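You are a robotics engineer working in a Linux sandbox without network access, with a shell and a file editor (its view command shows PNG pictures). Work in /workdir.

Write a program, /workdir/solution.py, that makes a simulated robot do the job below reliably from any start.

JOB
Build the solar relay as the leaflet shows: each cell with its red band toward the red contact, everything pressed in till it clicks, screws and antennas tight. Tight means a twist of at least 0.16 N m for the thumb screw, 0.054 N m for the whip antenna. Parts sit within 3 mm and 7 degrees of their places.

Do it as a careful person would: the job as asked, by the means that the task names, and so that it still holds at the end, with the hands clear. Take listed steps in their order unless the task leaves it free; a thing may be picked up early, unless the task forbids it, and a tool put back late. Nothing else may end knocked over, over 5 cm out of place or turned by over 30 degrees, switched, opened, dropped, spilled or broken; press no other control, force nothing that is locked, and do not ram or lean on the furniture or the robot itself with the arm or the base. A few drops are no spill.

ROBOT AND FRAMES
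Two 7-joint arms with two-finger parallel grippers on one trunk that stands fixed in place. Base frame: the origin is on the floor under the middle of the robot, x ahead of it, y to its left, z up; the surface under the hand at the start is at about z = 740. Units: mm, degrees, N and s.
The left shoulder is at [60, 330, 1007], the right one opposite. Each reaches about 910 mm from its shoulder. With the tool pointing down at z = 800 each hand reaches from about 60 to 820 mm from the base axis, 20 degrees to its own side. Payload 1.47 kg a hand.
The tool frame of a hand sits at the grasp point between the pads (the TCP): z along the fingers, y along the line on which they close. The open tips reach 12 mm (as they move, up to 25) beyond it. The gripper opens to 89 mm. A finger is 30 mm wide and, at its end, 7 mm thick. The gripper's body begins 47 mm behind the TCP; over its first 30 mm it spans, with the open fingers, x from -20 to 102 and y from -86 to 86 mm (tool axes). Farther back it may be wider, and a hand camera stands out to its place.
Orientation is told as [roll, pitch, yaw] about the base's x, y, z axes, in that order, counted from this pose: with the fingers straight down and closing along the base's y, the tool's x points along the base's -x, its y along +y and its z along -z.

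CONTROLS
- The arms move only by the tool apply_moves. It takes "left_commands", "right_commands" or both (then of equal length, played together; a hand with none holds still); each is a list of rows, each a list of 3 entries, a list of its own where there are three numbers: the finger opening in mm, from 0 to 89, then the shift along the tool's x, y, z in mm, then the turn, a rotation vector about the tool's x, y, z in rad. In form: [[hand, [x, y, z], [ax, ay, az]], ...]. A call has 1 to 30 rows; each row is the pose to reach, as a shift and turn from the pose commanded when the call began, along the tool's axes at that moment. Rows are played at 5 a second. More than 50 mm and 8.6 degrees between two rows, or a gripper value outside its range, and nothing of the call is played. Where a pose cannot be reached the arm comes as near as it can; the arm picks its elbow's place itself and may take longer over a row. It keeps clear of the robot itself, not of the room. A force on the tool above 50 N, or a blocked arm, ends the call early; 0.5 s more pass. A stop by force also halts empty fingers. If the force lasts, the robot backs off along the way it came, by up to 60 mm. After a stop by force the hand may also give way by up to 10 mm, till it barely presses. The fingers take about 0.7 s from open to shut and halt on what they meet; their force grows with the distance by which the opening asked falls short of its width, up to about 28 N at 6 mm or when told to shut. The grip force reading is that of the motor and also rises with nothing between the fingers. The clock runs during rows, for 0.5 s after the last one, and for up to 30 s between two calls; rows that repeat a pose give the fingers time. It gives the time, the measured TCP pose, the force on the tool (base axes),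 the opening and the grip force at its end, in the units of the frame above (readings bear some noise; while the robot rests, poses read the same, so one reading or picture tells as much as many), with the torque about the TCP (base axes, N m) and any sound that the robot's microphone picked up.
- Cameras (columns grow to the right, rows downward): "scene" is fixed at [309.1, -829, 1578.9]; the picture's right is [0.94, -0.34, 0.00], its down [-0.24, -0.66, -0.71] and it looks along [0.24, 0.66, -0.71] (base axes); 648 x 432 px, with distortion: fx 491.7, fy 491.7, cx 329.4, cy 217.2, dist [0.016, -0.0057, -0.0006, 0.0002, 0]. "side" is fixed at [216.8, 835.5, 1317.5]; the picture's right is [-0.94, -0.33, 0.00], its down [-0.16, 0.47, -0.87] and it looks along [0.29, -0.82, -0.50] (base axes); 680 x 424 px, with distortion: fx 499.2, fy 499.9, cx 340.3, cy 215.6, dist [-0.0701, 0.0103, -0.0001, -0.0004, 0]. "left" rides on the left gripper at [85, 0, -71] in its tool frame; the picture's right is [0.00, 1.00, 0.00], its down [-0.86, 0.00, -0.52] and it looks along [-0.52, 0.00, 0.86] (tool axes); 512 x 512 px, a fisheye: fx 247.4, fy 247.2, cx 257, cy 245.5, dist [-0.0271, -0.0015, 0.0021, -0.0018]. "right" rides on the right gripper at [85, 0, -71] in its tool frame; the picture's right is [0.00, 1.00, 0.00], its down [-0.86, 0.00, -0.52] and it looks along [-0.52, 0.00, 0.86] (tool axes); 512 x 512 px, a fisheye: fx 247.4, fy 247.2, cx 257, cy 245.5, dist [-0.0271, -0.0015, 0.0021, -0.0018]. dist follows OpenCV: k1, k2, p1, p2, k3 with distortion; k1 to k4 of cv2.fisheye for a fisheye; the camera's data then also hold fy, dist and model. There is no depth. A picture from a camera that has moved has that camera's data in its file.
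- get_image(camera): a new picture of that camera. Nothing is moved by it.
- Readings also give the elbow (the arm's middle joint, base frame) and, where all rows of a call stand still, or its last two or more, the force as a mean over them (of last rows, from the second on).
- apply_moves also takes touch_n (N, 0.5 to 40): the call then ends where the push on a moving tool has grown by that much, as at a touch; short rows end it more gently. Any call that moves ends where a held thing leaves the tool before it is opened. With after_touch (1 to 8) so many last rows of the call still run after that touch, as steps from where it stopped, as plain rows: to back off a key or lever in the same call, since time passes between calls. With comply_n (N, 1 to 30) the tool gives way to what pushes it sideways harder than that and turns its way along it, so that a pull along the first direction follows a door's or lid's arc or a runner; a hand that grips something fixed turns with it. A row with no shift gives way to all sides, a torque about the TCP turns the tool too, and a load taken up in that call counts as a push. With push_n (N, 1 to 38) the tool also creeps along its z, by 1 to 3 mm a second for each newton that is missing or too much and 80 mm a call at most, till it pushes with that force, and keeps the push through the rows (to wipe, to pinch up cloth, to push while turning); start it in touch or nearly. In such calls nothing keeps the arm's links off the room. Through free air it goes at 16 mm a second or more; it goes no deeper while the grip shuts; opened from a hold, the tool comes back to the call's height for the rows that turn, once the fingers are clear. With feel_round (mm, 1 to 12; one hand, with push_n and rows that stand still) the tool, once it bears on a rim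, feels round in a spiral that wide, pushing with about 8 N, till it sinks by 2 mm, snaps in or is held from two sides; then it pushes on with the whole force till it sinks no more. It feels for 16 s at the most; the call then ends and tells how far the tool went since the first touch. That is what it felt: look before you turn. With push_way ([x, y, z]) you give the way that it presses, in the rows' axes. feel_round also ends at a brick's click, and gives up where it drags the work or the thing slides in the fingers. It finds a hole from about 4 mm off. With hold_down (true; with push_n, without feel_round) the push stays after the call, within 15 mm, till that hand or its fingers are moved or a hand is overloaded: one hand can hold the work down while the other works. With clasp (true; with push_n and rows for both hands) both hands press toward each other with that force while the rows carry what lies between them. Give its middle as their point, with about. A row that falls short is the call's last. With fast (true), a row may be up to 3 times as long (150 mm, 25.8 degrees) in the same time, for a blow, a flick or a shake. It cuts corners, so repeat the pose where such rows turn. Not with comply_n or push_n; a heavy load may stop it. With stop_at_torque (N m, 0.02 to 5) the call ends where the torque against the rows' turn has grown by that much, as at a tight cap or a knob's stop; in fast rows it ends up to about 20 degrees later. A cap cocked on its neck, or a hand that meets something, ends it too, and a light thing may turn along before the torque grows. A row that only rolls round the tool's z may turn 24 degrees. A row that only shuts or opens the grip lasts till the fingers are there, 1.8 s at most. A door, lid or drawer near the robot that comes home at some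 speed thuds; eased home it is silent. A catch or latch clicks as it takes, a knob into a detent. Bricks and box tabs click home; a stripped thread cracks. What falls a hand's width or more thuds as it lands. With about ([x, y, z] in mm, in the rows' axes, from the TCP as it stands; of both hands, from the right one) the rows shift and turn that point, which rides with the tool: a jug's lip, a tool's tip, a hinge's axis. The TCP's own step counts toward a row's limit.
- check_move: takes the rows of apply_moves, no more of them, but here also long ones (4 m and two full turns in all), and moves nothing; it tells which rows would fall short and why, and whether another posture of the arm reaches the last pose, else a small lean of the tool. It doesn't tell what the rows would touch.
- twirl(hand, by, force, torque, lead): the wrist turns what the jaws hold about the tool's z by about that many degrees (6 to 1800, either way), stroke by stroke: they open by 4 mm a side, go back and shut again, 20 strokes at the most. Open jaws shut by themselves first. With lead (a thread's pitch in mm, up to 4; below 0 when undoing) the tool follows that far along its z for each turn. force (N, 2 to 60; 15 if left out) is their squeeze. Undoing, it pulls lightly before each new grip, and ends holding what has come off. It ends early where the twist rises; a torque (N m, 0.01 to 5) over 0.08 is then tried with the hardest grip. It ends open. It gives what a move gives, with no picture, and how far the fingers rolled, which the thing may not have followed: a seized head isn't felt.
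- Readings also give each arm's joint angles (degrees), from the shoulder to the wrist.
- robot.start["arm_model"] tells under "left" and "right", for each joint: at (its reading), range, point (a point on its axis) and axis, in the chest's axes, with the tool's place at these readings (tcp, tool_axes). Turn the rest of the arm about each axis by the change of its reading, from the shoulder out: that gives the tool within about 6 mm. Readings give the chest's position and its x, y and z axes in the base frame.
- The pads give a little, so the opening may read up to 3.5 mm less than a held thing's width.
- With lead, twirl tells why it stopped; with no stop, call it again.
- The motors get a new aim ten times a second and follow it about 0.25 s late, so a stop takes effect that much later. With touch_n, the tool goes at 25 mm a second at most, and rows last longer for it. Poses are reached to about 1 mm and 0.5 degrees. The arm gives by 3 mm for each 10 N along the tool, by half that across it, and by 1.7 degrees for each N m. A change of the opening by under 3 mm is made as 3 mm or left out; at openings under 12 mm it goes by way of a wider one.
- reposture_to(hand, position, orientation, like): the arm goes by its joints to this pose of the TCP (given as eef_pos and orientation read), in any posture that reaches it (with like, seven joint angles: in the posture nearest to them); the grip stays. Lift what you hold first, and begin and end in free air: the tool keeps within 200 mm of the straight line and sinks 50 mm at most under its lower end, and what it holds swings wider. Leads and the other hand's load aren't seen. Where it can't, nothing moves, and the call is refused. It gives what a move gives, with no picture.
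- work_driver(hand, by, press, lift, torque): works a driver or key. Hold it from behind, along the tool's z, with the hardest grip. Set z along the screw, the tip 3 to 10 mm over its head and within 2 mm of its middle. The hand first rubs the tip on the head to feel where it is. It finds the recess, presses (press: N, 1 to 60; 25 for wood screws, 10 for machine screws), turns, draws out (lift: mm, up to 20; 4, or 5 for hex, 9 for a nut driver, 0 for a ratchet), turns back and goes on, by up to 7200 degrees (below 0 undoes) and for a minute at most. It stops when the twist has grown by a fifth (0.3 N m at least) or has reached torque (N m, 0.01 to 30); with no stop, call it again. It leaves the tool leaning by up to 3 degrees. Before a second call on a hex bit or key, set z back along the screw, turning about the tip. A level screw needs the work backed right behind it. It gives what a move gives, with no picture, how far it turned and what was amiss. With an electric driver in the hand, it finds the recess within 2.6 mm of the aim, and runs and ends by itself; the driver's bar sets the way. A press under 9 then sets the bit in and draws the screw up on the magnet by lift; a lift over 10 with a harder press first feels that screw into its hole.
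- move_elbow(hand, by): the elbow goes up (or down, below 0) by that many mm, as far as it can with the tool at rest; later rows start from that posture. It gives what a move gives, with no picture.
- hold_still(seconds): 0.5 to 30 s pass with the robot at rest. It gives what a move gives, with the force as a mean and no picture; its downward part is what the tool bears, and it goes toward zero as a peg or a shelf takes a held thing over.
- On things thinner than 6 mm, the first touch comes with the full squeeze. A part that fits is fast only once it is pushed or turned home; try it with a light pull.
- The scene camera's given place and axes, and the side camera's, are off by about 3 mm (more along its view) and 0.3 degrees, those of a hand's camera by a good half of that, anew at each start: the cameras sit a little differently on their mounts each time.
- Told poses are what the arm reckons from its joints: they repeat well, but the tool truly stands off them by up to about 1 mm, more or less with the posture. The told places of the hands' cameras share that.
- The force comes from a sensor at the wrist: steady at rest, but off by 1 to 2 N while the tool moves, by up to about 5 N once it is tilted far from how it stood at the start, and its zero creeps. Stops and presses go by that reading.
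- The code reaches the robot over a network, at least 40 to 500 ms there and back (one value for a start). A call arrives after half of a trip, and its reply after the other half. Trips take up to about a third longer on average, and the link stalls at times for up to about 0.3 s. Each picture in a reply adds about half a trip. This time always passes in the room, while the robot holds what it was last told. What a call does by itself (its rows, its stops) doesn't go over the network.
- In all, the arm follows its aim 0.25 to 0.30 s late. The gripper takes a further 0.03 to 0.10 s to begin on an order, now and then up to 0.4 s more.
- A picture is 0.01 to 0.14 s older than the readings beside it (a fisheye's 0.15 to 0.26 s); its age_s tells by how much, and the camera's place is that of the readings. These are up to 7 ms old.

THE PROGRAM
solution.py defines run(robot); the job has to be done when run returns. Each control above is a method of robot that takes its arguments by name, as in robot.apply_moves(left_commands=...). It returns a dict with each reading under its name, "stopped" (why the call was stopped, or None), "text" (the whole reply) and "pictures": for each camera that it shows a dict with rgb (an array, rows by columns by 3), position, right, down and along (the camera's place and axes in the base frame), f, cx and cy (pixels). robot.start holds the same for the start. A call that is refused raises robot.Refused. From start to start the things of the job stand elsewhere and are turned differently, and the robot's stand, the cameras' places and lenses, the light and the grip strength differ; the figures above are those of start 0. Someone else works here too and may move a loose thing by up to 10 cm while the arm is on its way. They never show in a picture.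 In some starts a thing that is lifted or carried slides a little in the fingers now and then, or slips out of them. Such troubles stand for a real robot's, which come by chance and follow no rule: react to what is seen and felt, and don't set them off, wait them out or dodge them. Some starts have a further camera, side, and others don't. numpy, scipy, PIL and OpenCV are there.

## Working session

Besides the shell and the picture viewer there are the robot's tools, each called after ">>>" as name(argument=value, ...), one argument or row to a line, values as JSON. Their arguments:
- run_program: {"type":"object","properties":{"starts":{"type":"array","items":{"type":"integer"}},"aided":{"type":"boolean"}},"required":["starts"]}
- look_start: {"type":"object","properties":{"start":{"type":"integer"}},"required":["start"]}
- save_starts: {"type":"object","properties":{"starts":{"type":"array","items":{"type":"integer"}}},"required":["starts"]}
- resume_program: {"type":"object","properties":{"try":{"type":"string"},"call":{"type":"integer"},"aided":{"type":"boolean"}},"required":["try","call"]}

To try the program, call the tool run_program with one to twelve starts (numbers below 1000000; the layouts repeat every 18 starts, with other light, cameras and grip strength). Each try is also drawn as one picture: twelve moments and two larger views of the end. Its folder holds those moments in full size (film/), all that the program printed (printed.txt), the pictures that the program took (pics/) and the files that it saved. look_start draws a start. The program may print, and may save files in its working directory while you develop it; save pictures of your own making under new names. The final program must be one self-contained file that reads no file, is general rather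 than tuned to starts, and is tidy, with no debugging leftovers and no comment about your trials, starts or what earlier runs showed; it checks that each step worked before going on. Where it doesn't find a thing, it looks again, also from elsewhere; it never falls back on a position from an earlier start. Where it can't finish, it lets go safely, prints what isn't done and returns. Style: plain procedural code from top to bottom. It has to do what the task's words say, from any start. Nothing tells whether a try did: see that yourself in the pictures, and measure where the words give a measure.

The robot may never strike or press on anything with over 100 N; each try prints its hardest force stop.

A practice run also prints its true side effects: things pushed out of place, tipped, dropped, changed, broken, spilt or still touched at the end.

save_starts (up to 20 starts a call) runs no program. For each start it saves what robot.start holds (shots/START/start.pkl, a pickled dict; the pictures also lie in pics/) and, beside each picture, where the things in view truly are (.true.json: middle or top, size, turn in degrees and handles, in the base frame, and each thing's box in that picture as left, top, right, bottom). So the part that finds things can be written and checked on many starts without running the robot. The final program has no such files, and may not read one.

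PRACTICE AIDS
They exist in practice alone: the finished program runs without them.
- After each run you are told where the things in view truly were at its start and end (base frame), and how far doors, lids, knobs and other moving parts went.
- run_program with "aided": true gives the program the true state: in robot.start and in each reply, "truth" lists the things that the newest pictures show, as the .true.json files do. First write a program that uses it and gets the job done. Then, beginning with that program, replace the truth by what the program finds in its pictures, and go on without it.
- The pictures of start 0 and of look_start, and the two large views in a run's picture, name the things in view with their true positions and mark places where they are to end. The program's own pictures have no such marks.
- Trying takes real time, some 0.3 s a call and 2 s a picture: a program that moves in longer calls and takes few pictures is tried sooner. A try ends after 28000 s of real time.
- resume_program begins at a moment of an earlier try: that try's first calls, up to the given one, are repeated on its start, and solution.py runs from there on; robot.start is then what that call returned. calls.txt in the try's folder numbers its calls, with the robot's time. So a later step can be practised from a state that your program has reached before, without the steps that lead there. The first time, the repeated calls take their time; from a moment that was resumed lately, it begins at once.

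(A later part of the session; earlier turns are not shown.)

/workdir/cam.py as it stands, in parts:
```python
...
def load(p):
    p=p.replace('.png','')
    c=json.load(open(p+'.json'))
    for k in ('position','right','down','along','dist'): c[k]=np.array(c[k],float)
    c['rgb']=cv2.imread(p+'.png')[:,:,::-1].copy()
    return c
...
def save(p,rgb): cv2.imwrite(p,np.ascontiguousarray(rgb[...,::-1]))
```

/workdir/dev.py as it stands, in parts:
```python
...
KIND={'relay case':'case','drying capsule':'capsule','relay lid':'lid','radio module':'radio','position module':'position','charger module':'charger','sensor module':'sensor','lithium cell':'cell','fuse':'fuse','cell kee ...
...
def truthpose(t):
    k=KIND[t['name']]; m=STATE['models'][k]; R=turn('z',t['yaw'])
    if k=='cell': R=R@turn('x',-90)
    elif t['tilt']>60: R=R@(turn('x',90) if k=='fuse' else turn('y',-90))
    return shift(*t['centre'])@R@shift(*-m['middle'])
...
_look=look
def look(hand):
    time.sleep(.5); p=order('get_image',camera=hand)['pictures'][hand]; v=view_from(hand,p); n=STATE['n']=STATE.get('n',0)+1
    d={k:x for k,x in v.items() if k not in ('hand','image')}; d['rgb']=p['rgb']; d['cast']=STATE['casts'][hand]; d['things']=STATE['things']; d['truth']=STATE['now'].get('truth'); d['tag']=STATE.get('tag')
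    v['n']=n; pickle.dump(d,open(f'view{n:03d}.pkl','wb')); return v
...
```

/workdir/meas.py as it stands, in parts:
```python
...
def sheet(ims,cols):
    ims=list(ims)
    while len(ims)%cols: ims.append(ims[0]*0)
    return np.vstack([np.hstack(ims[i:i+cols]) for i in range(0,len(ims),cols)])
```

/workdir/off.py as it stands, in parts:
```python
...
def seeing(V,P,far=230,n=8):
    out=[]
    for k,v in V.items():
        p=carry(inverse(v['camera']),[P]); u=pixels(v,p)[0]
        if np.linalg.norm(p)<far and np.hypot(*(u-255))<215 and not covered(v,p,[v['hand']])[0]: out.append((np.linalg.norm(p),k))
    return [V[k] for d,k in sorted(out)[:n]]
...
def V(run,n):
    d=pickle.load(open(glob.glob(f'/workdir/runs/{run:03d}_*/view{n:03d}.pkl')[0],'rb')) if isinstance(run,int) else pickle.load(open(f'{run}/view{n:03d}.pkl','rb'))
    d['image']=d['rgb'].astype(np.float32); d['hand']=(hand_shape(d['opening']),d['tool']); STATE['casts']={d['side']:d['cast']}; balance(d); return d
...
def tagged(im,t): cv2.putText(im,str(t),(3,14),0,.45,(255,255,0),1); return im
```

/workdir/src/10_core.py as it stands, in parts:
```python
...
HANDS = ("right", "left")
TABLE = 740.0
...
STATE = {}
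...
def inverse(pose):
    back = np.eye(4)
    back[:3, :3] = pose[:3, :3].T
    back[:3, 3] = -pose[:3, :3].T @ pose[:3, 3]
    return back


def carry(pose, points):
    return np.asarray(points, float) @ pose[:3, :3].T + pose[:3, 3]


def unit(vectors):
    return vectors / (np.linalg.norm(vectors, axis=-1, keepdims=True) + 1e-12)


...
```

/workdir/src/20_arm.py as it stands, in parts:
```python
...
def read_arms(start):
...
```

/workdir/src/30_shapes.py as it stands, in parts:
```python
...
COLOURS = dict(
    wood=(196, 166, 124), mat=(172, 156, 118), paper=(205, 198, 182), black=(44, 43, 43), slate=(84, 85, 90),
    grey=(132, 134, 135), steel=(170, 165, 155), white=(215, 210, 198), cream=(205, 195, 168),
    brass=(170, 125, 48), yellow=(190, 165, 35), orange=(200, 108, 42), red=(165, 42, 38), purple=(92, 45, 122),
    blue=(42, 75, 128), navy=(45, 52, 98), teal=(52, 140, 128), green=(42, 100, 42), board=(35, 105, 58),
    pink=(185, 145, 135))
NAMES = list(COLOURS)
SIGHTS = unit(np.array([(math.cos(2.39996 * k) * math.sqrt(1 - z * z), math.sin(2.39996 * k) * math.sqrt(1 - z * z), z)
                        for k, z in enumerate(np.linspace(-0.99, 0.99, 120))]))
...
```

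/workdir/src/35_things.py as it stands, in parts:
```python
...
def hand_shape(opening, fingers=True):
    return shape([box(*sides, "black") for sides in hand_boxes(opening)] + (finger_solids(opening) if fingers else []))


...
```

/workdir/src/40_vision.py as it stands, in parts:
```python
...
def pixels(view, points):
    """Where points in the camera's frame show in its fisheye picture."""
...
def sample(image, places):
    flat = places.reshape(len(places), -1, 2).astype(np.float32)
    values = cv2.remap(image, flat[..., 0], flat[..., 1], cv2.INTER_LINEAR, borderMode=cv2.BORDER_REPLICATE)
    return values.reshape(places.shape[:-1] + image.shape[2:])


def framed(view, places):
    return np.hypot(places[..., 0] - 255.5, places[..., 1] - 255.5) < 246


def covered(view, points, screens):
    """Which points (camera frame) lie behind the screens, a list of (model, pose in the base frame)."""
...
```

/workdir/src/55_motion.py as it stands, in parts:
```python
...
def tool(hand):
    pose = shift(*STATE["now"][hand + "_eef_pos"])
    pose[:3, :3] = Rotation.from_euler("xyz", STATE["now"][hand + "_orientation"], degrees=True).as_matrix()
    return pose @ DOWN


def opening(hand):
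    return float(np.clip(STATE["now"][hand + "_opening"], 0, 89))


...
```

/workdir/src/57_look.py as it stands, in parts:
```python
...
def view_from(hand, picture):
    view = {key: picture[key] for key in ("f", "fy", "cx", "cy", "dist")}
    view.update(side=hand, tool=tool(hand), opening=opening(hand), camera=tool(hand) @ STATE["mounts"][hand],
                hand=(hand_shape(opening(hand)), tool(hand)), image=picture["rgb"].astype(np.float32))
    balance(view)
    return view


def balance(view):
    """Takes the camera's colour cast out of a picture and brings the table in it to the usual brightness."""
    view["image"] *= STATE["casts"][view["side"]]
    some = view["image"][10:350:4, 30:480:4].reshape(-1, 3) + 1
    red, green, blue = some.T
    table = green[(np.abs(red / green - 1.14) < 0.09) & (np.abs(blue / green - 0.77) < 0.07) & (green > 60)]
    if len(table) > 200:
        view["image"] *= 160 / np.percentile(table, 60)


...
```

View /workdir/v/a.png

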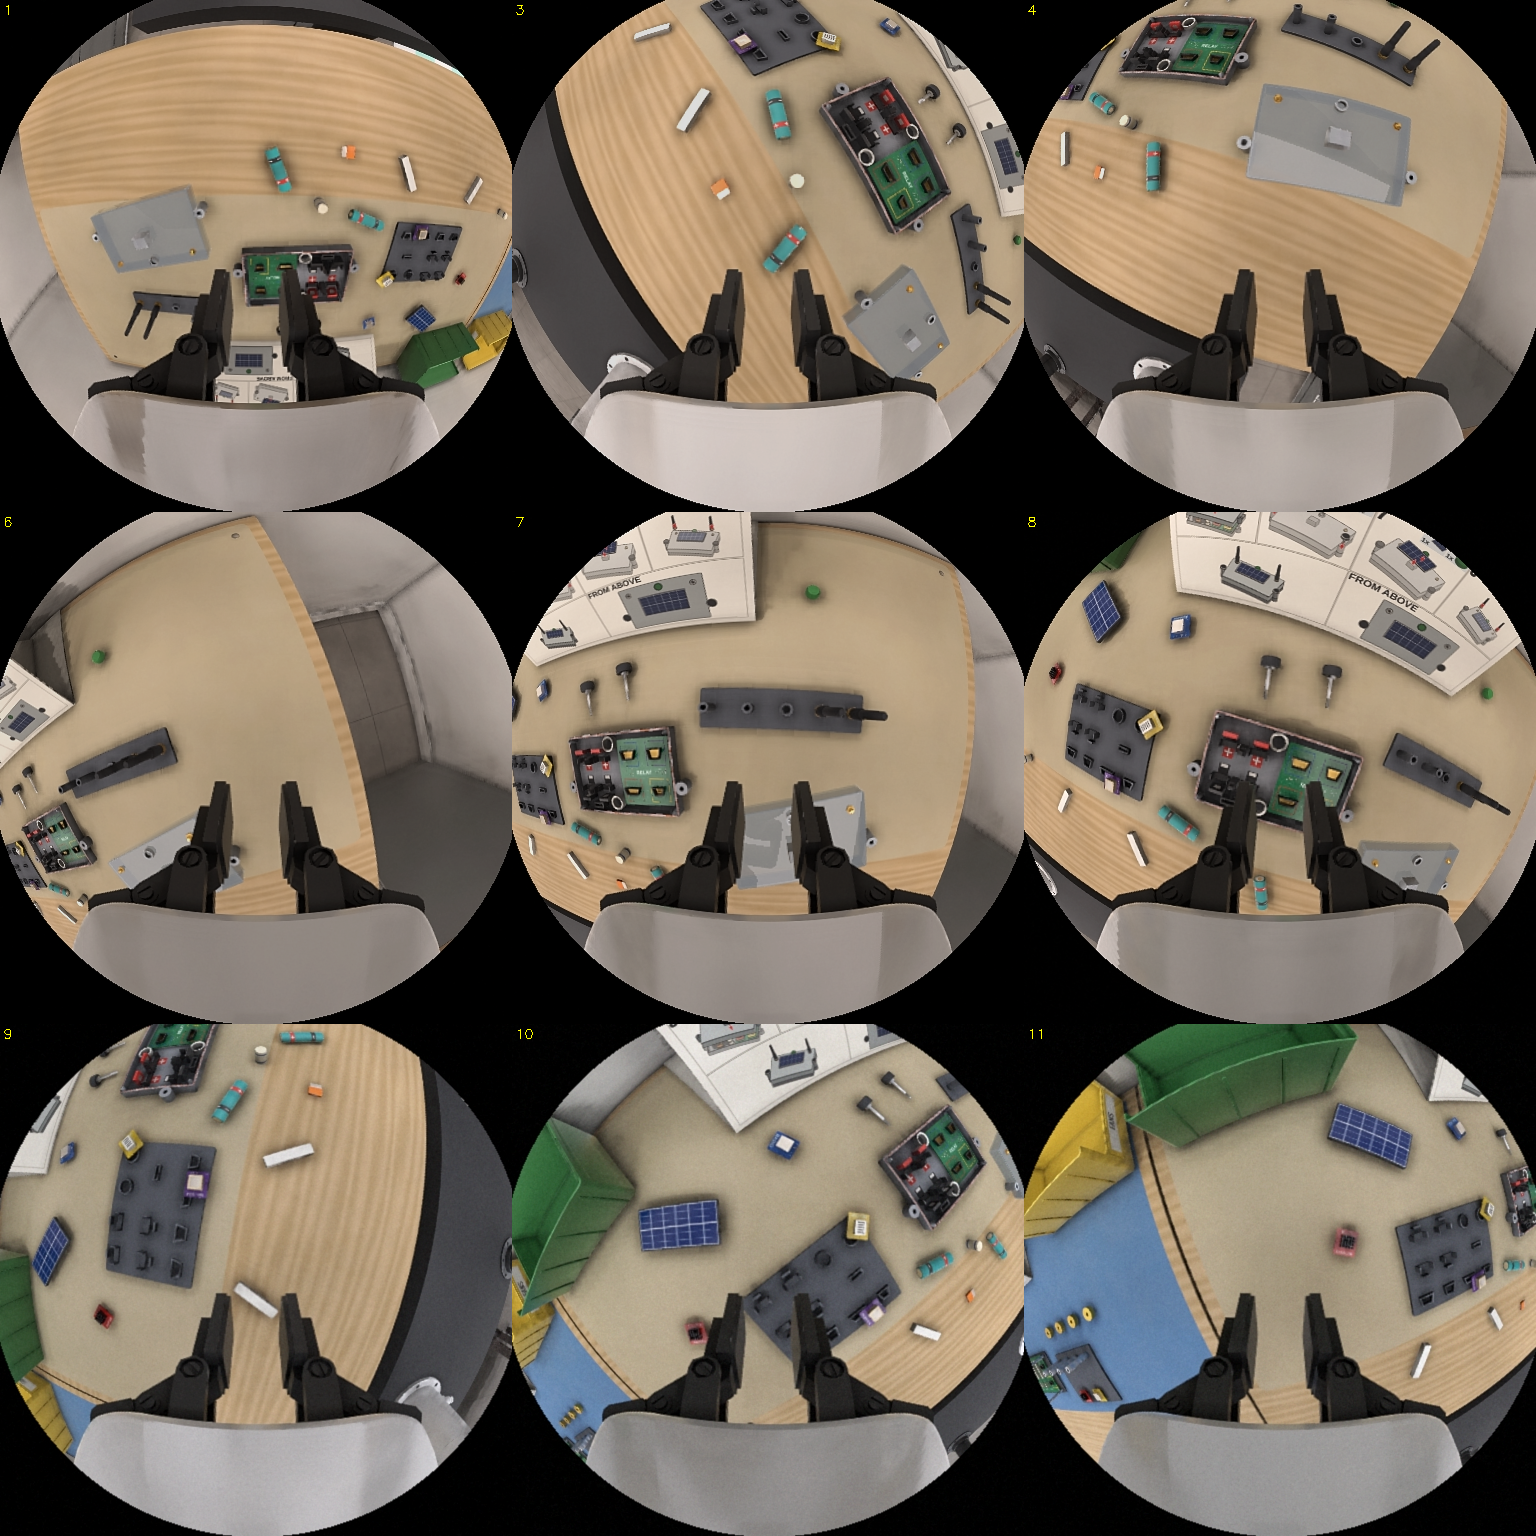

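```bash
cd /workdir && python - <<'E'
s=open('src/57_look.py').read()
s=s.replace('''def look(hand):''','''def find_cast(hand, views):
    """Finds a camera's colour cast from the mat, which covers the far half of the table."""
    spots = np.array(list(itertools.product(range(600, 780, 12), range(-600, 300, 12), [TABLE])))
    colours = []
    for view in views:
        points = carry(inverse(view["camera"]), spots)
        points = points[framed(view, pixels(view, points)) & ~covered(view, points, [view["hand"]])]
        if len(points):
            colours.append(sample(view["rgb"], pixels(view, points)) + 1.0)
    colours = np.concatenate(colours)
    STATE["casts"][hand] = np.divide(COLOURS["mat"], COLOURS["mat"][1]) / np.median(colours / colours[:, 1:2], 0)
    for view in views:
        balance(view)


def look(hand):''')
s=s.replace('''hand=(hand_shape(opening(hand)), tool(hand)), image=picture["rgb"].astype(np.float32))''','''hand=(hand_shape(opening(hand)), tool(hand)), rgb=picture["rgb"])''')
s=s.replace('''    view["image"] *= STATE["casts"][view["side"]]
''','''    view["image"] = (view["rgb"] * STATE["casts"][view["side"]]).astype(np.float32)
''')
s=s.replace("160 / np.percentile(table, 60)","160 / float(np.percentile(table, 60))")
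open('src/57_look.py','w').write(s)
E
cat >> off.py <<'E'
exec(open('/workdir/dev.py').read().split('def odd')[0])
def survey_of(s):
    run=glob.glob(f'/workdir/runs/01[01]_start{s}')[0]; M=pickle.load(open(run+'/mounts.pkl','rb')); r=pickle.load(open(run+'/start.pkl','rb'))
    vs=[V(run,n) for n in range(1,13)]; STATE['casts']={}; STATE['mounts']=M; read_arms(r); STATE['now']=r; STATE['aside']={h:False for h in HANDS}
    for v in vs: v['camera']=v['tool']@M[v['side']]
    for h in HANDS: find_cast(h,[v for v in vs if v['side']==h])
    T={}
    for t in r['truth']+[t for v in vs for t in v['truth']]: T[t['name'],tuple(t['centre'])]=t
    return vs,list(T.values())
LAYOUTS=list(range(15))+[16]
E
cat > t2.py <<'E'
from off import *
np.set_printoptions(suppress=True,linewidth=200,precision=2)
out={}
for s in LAYOUTS:
    vs,T=survey_of(s); print(s,len(T),STATE['casts'])
    for t in T:
        k=KIND[t['name']]; m=STATE['models'][k]
        if 8<t['tilt']<80 : continue
        P=truthpose(t); near=seeing(dict(enumerate(vs)),t['centre'],400,3)
        for v in near:
            seen=inverse(v['camera'])@P; sk=m['skin']; i=np.argmax(SIGHTS@unit(inverse(seen)[:3,3]-m['middle']))
            Q=carry(seen,sk['points']); ok=(sk['shown'][i]>.4*sk['shown'].max())&~covered(v,Q,[v['hand']])
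            if ok.any():
                for c,p in zip(sk['colours'][ok],sample(v['image'],pixels(v,Q[ok]))): out.setdefault((k,NAMES[c]),[]).append(p)
pickle.dump(out,open('cols.pkl','wb'))
rows=[]
for (k,c),p in sorted(out.items()):
    p=np.array(p); p=p[np.random.default_rng(0).choice(len(p),1800)]; p=p[np.argsort(p.sum(1))].reshape(100,18,3).transpose(1,0,2)
    im=cv2.resize(np.clip(p,0,255).astype(np.uint8),(400,54),interpolation=cv2.INTER_NEAREST); rows.append(tagged(im,k+' '+c))
save('v/a.png',sheet(rows,3))
E
python t2.py
```

```text
0 16 {'right': array([1.01, 1.  , 0.94]), 'left': array([1.02, 1.  , 0.92])}
1 16 {'right': array([1.02, 1.  , 0.94]), 'left': array([1.06, 1.  , 0.92])}
2 16 {'right': array([0.99, 1.  , 0.96]), 'left': array([1.09, 1.  , 0.92])}
3 16 {'right': array([1.03, 1.  , 0.92]), 'left': array([1.03, 1.  , 0.92])}
4 16 {'right': array([1.02, 1.  , 0.93]), 'left': array([1.03, 1.  , 0.95])}
5 16 {'right': array([1.01, 1.  , 0.9 ]), 'left': array([1.01, 1.  , 0.9 ])}
6 16 {'right': array([0.97, 1.  , 0.93]), 'left': array([1.02, 1.  , 0.89])}
7 16 {'right': array([0.97, 1.  , 0.94]), 'left': array([1.05, 1.  , 0.9 ])}
8 16 {'right': array([1.02, 1.  , 0.9 ]), 'left': array([1.03, 1.  , 0.89])}
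9 16 {'right': array([1.02, 1.  , 0.9 ]), 'left': array([1.06, 1.  , 0.88])}
10 16 {'right': array([0.98, 1.  , 1.  ]), 'left': array([1.02, 1.  , 0.98])}
11 16 {'right': array([1.04, 1.  , 0.93]), 'left': array([1.06, 1.  , 0.94])}
12 16 {'right': array([1.07, 1.  , 0.91]), 'left': array([1.04, 1.  , 0.91])}
13 16 {'right': array([1.05, 1.  , 0.91]), 'left': array([1.07, 1.  , 0.93])}
14 16 {'right': array([1.04, 1.  , 0.93]), 'left': array([0.97, 1.  , 0.96])}
16 16 {'right': array([1.03, 1.  , 0.93]), 'left': array([0.98, 1.  , 0.93])}
```

View /workdir/v/a.png

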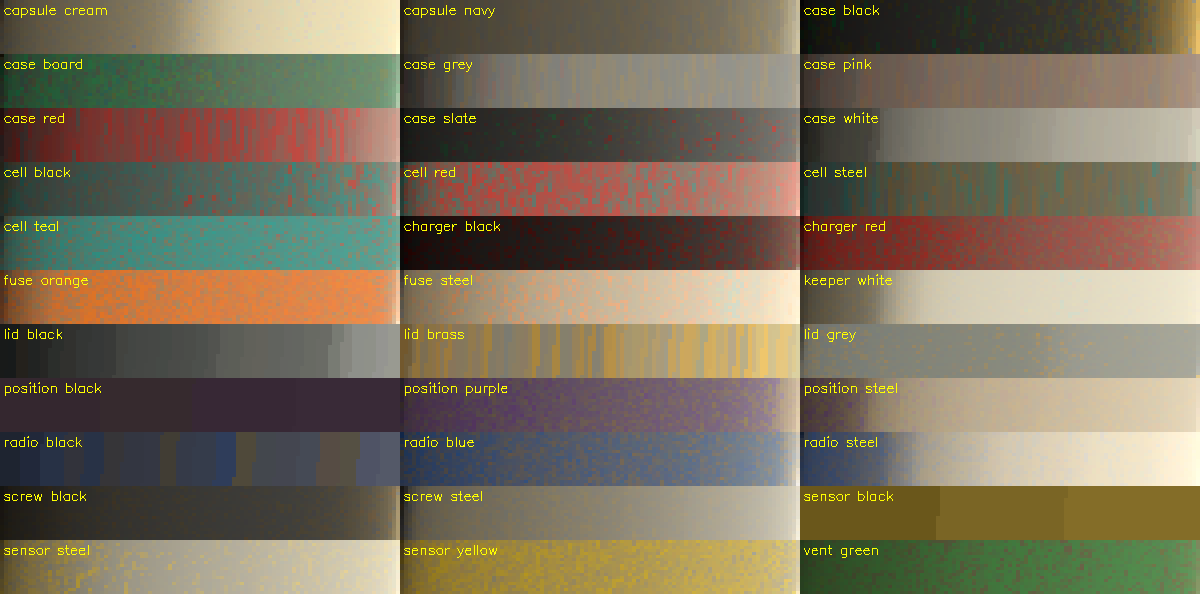

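```bash
cd /workdir && cat > t2.py <<'E'
import pickle,numpy as np
np.set_printoptions(suppress=True,linewidth=200,precision=2)
out=pickle.load(open('cols.pkl','rb'))
for (k,c),p in sorted(out.items()):
    p=np.array(p)*[168/172,1,127/118]
    if len(p)<300: continue
    b=p.mean(1); q=np.percentile(b,[5,25,50,75,95]); sat=(p.max(1)-p.min(1))/(p.max(1)+5)
    hi=p[sat>np.percentile(sat,70)]; lo=p[sat<np.percentile(sat,30)]
    print(f'{k:8s} {c:7s}',len(p),'val',q.round(),'dark',np.median(p[b<q[1]],0).round(),'mid',np.median(p[(b>q[1])&(b<q[3])],0).round(),'light',np.median(p[b>q[3]],0).round(),'sat',np.median(hi,0).round(),'pale',np.median(lo,0).round())
E
python t2.py
```

```text
capsule  cream   6085 val [ 74. 102. 160. 211. 225.] dark [95. 89. 76.] mid [174. 165. 143.] light [232. 225. 199.] sat [115. 107.  89.] pale [215. 211. 189.]
capsule  navy    570 val [ 57.  71.  85. 105. 141.] dark [70. 66. 56.] mid [91. 87. 78.] light [133. 124. 110.] sat [87. 79. 68.] pale [94. 91. 86.]
case     black   1163 val [ 20.  31.  44.  60. 119.] dark [26. 26. 24.] mid [44. 45. 40.] light [100.  88.  65.] sat [81. 72. 45.] pale [41. 41. 41.]
case     board   1720 val [ 54.  70.  89. 111. 128.] dark [44. 81. 58.] mid [ 77. 109.  86.] light [105. 139. 117.] sat [48. 95. 67.] pale [ 97. 121. 104.]
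case     slate   2822 val [ 30.  44.  61.  90. 120.] dark [35. 36. 36.] mid [63. 62. 59.] light [108. 105. 105.] sat [65. 62. 56.] pale [58. 58. 59.]
cell     black   1104 val [ 54.  74.  91. 106. 128.] dark [55. 69. 67.] mid [77. 97. 94.] light [113. 126. 121.] sat [ 67. 106. 103.] pale [ 97. 102.  97.]
cell     red     1173 val [ 79. 106. 117. 134. 165.] dark [122.  79.  73.] mid [159. 100.  95.] light [186. 137. 129.] sat [172.  82.  78.] pale [132. 121. 116.]
cell     teal    8569 val [ 83. 108. 119. 127. 137.] dark [ 61. 113. 107.] mid [ 74. 142. 138.] light [ 89. 155. 152.] sat [ 63. 145. 142.] pale [ 98. 131. 122.]
charger  black   2355 val [16. 26. 36. 54. 90.] dark [26. 17. 16.] mid [45. 32. 31.] light [94. 63. 60.] sat [60. 24. 22.] pale [36. 34. 34.]
charger  red     3786 val [ 53.  72.  92. 110. 134.] dark [106.  40.  36.] mid [133.  75.  70.] light [164. 107.  98.] sat [119.  43.  38.] pale [142.  96.  90.]
fuse     orange  5980 val [ 89. 125. 136. 144. 155.] dark [166. 109.  57.] mid [211. 127.  71.] light [222. 139.  86.] sat [215. 120.  57.] pale [190. 130.  88.]
fuse     steel   2935 val [111. 152. 181. 206. 231.] dark [145. 129. 106.] mid [202. 181. 162.] light [233. 221. 207.] sat [191. 152. 124.] pale [215. 212. 199.]
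keeper   white   16037 val [ 79. 161. 208. 217. 228.] dark [105.  99.  88.] mid [213. 211. 201.] light [227. 225. 216.] sat [111. 106.  94.] pale [221. 220. 212.]
lid      grey    9842 val [115. 128. 136. 156. 165.] dark [121. 124. 122.] mid [135. 138. 134.] light [160. 163. 162.] sat [128. 130. 125.] pale [156. 159. 157.]
position purple  3737 val [ 63.  82.  99. 116. 158.] dark [75. 56. 80.] mid [103.  86. 107.] light [138. 122. 141.] sat [83. 61. 97.] pale [120. 104. 114.]
position steel   2494 val [ 70. 149. 177. 195. 210.] dark [101.  88.  83.] mid [191. 178. 162.] light [216. 205. 190.] sat [144. 130. 113.] pale [205. 197. 183.]
radio    blue    3688 val [ 64.  83.  99. 119. 158.] dark [54. 67. 94.] mid [ 86.  95. 118.] light [124. 134. 155.] sat [ 58.  74. 110.] pale [108. 108. 115.]
radio    steel   2316 val [ 73. 126. 196. 223. 242.] dark [ 68.  78. 105.] mid [203. 197. 189.] light [240. 234. 223.] sat [ 74.  83. 109.] pale [204. 203. 201.]
screw    black   7980 val [30. 47. 57. 64. 93.] dark [40. 38. 34.] mid [58. 57. 55.] light [81. 76. 68.] sat [68. 62. 52.] pale [57. 57. 57.]
screw    steel   4138 val [ 80. 108. 131. 160. 195.] dark [103.  98.  86.] mid [137. 133. 123.] light [183. 181. 175.] sat [117. 111.  96.] pale [170. 168. 165.]
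sensor   steel   2493 val [ 92. 140. 168. 188. 212.] dark [129. 118.  81.] mid [174. 171. 159.] light [209. 205. 191.] sat [139. 127.  88.] pale [173. 172. 166.]
sensor   yellow  3977 val [ 94. 115. 131. 149. 176.] dark [138. 120.  54.] mid [167. 147.  79.] light [195. 178. 115.] sat [160. 138.  53.] pale [178. 164. 110.]
vent     green   4519 val [ 51.  65.  83.  96. 108.] dark [49. 76. 43.] mid [ 70. 111.  66.] light [ 88. 135.  85.] sat [54. 95. 52.] pale [ 87. 114.  76.]
```

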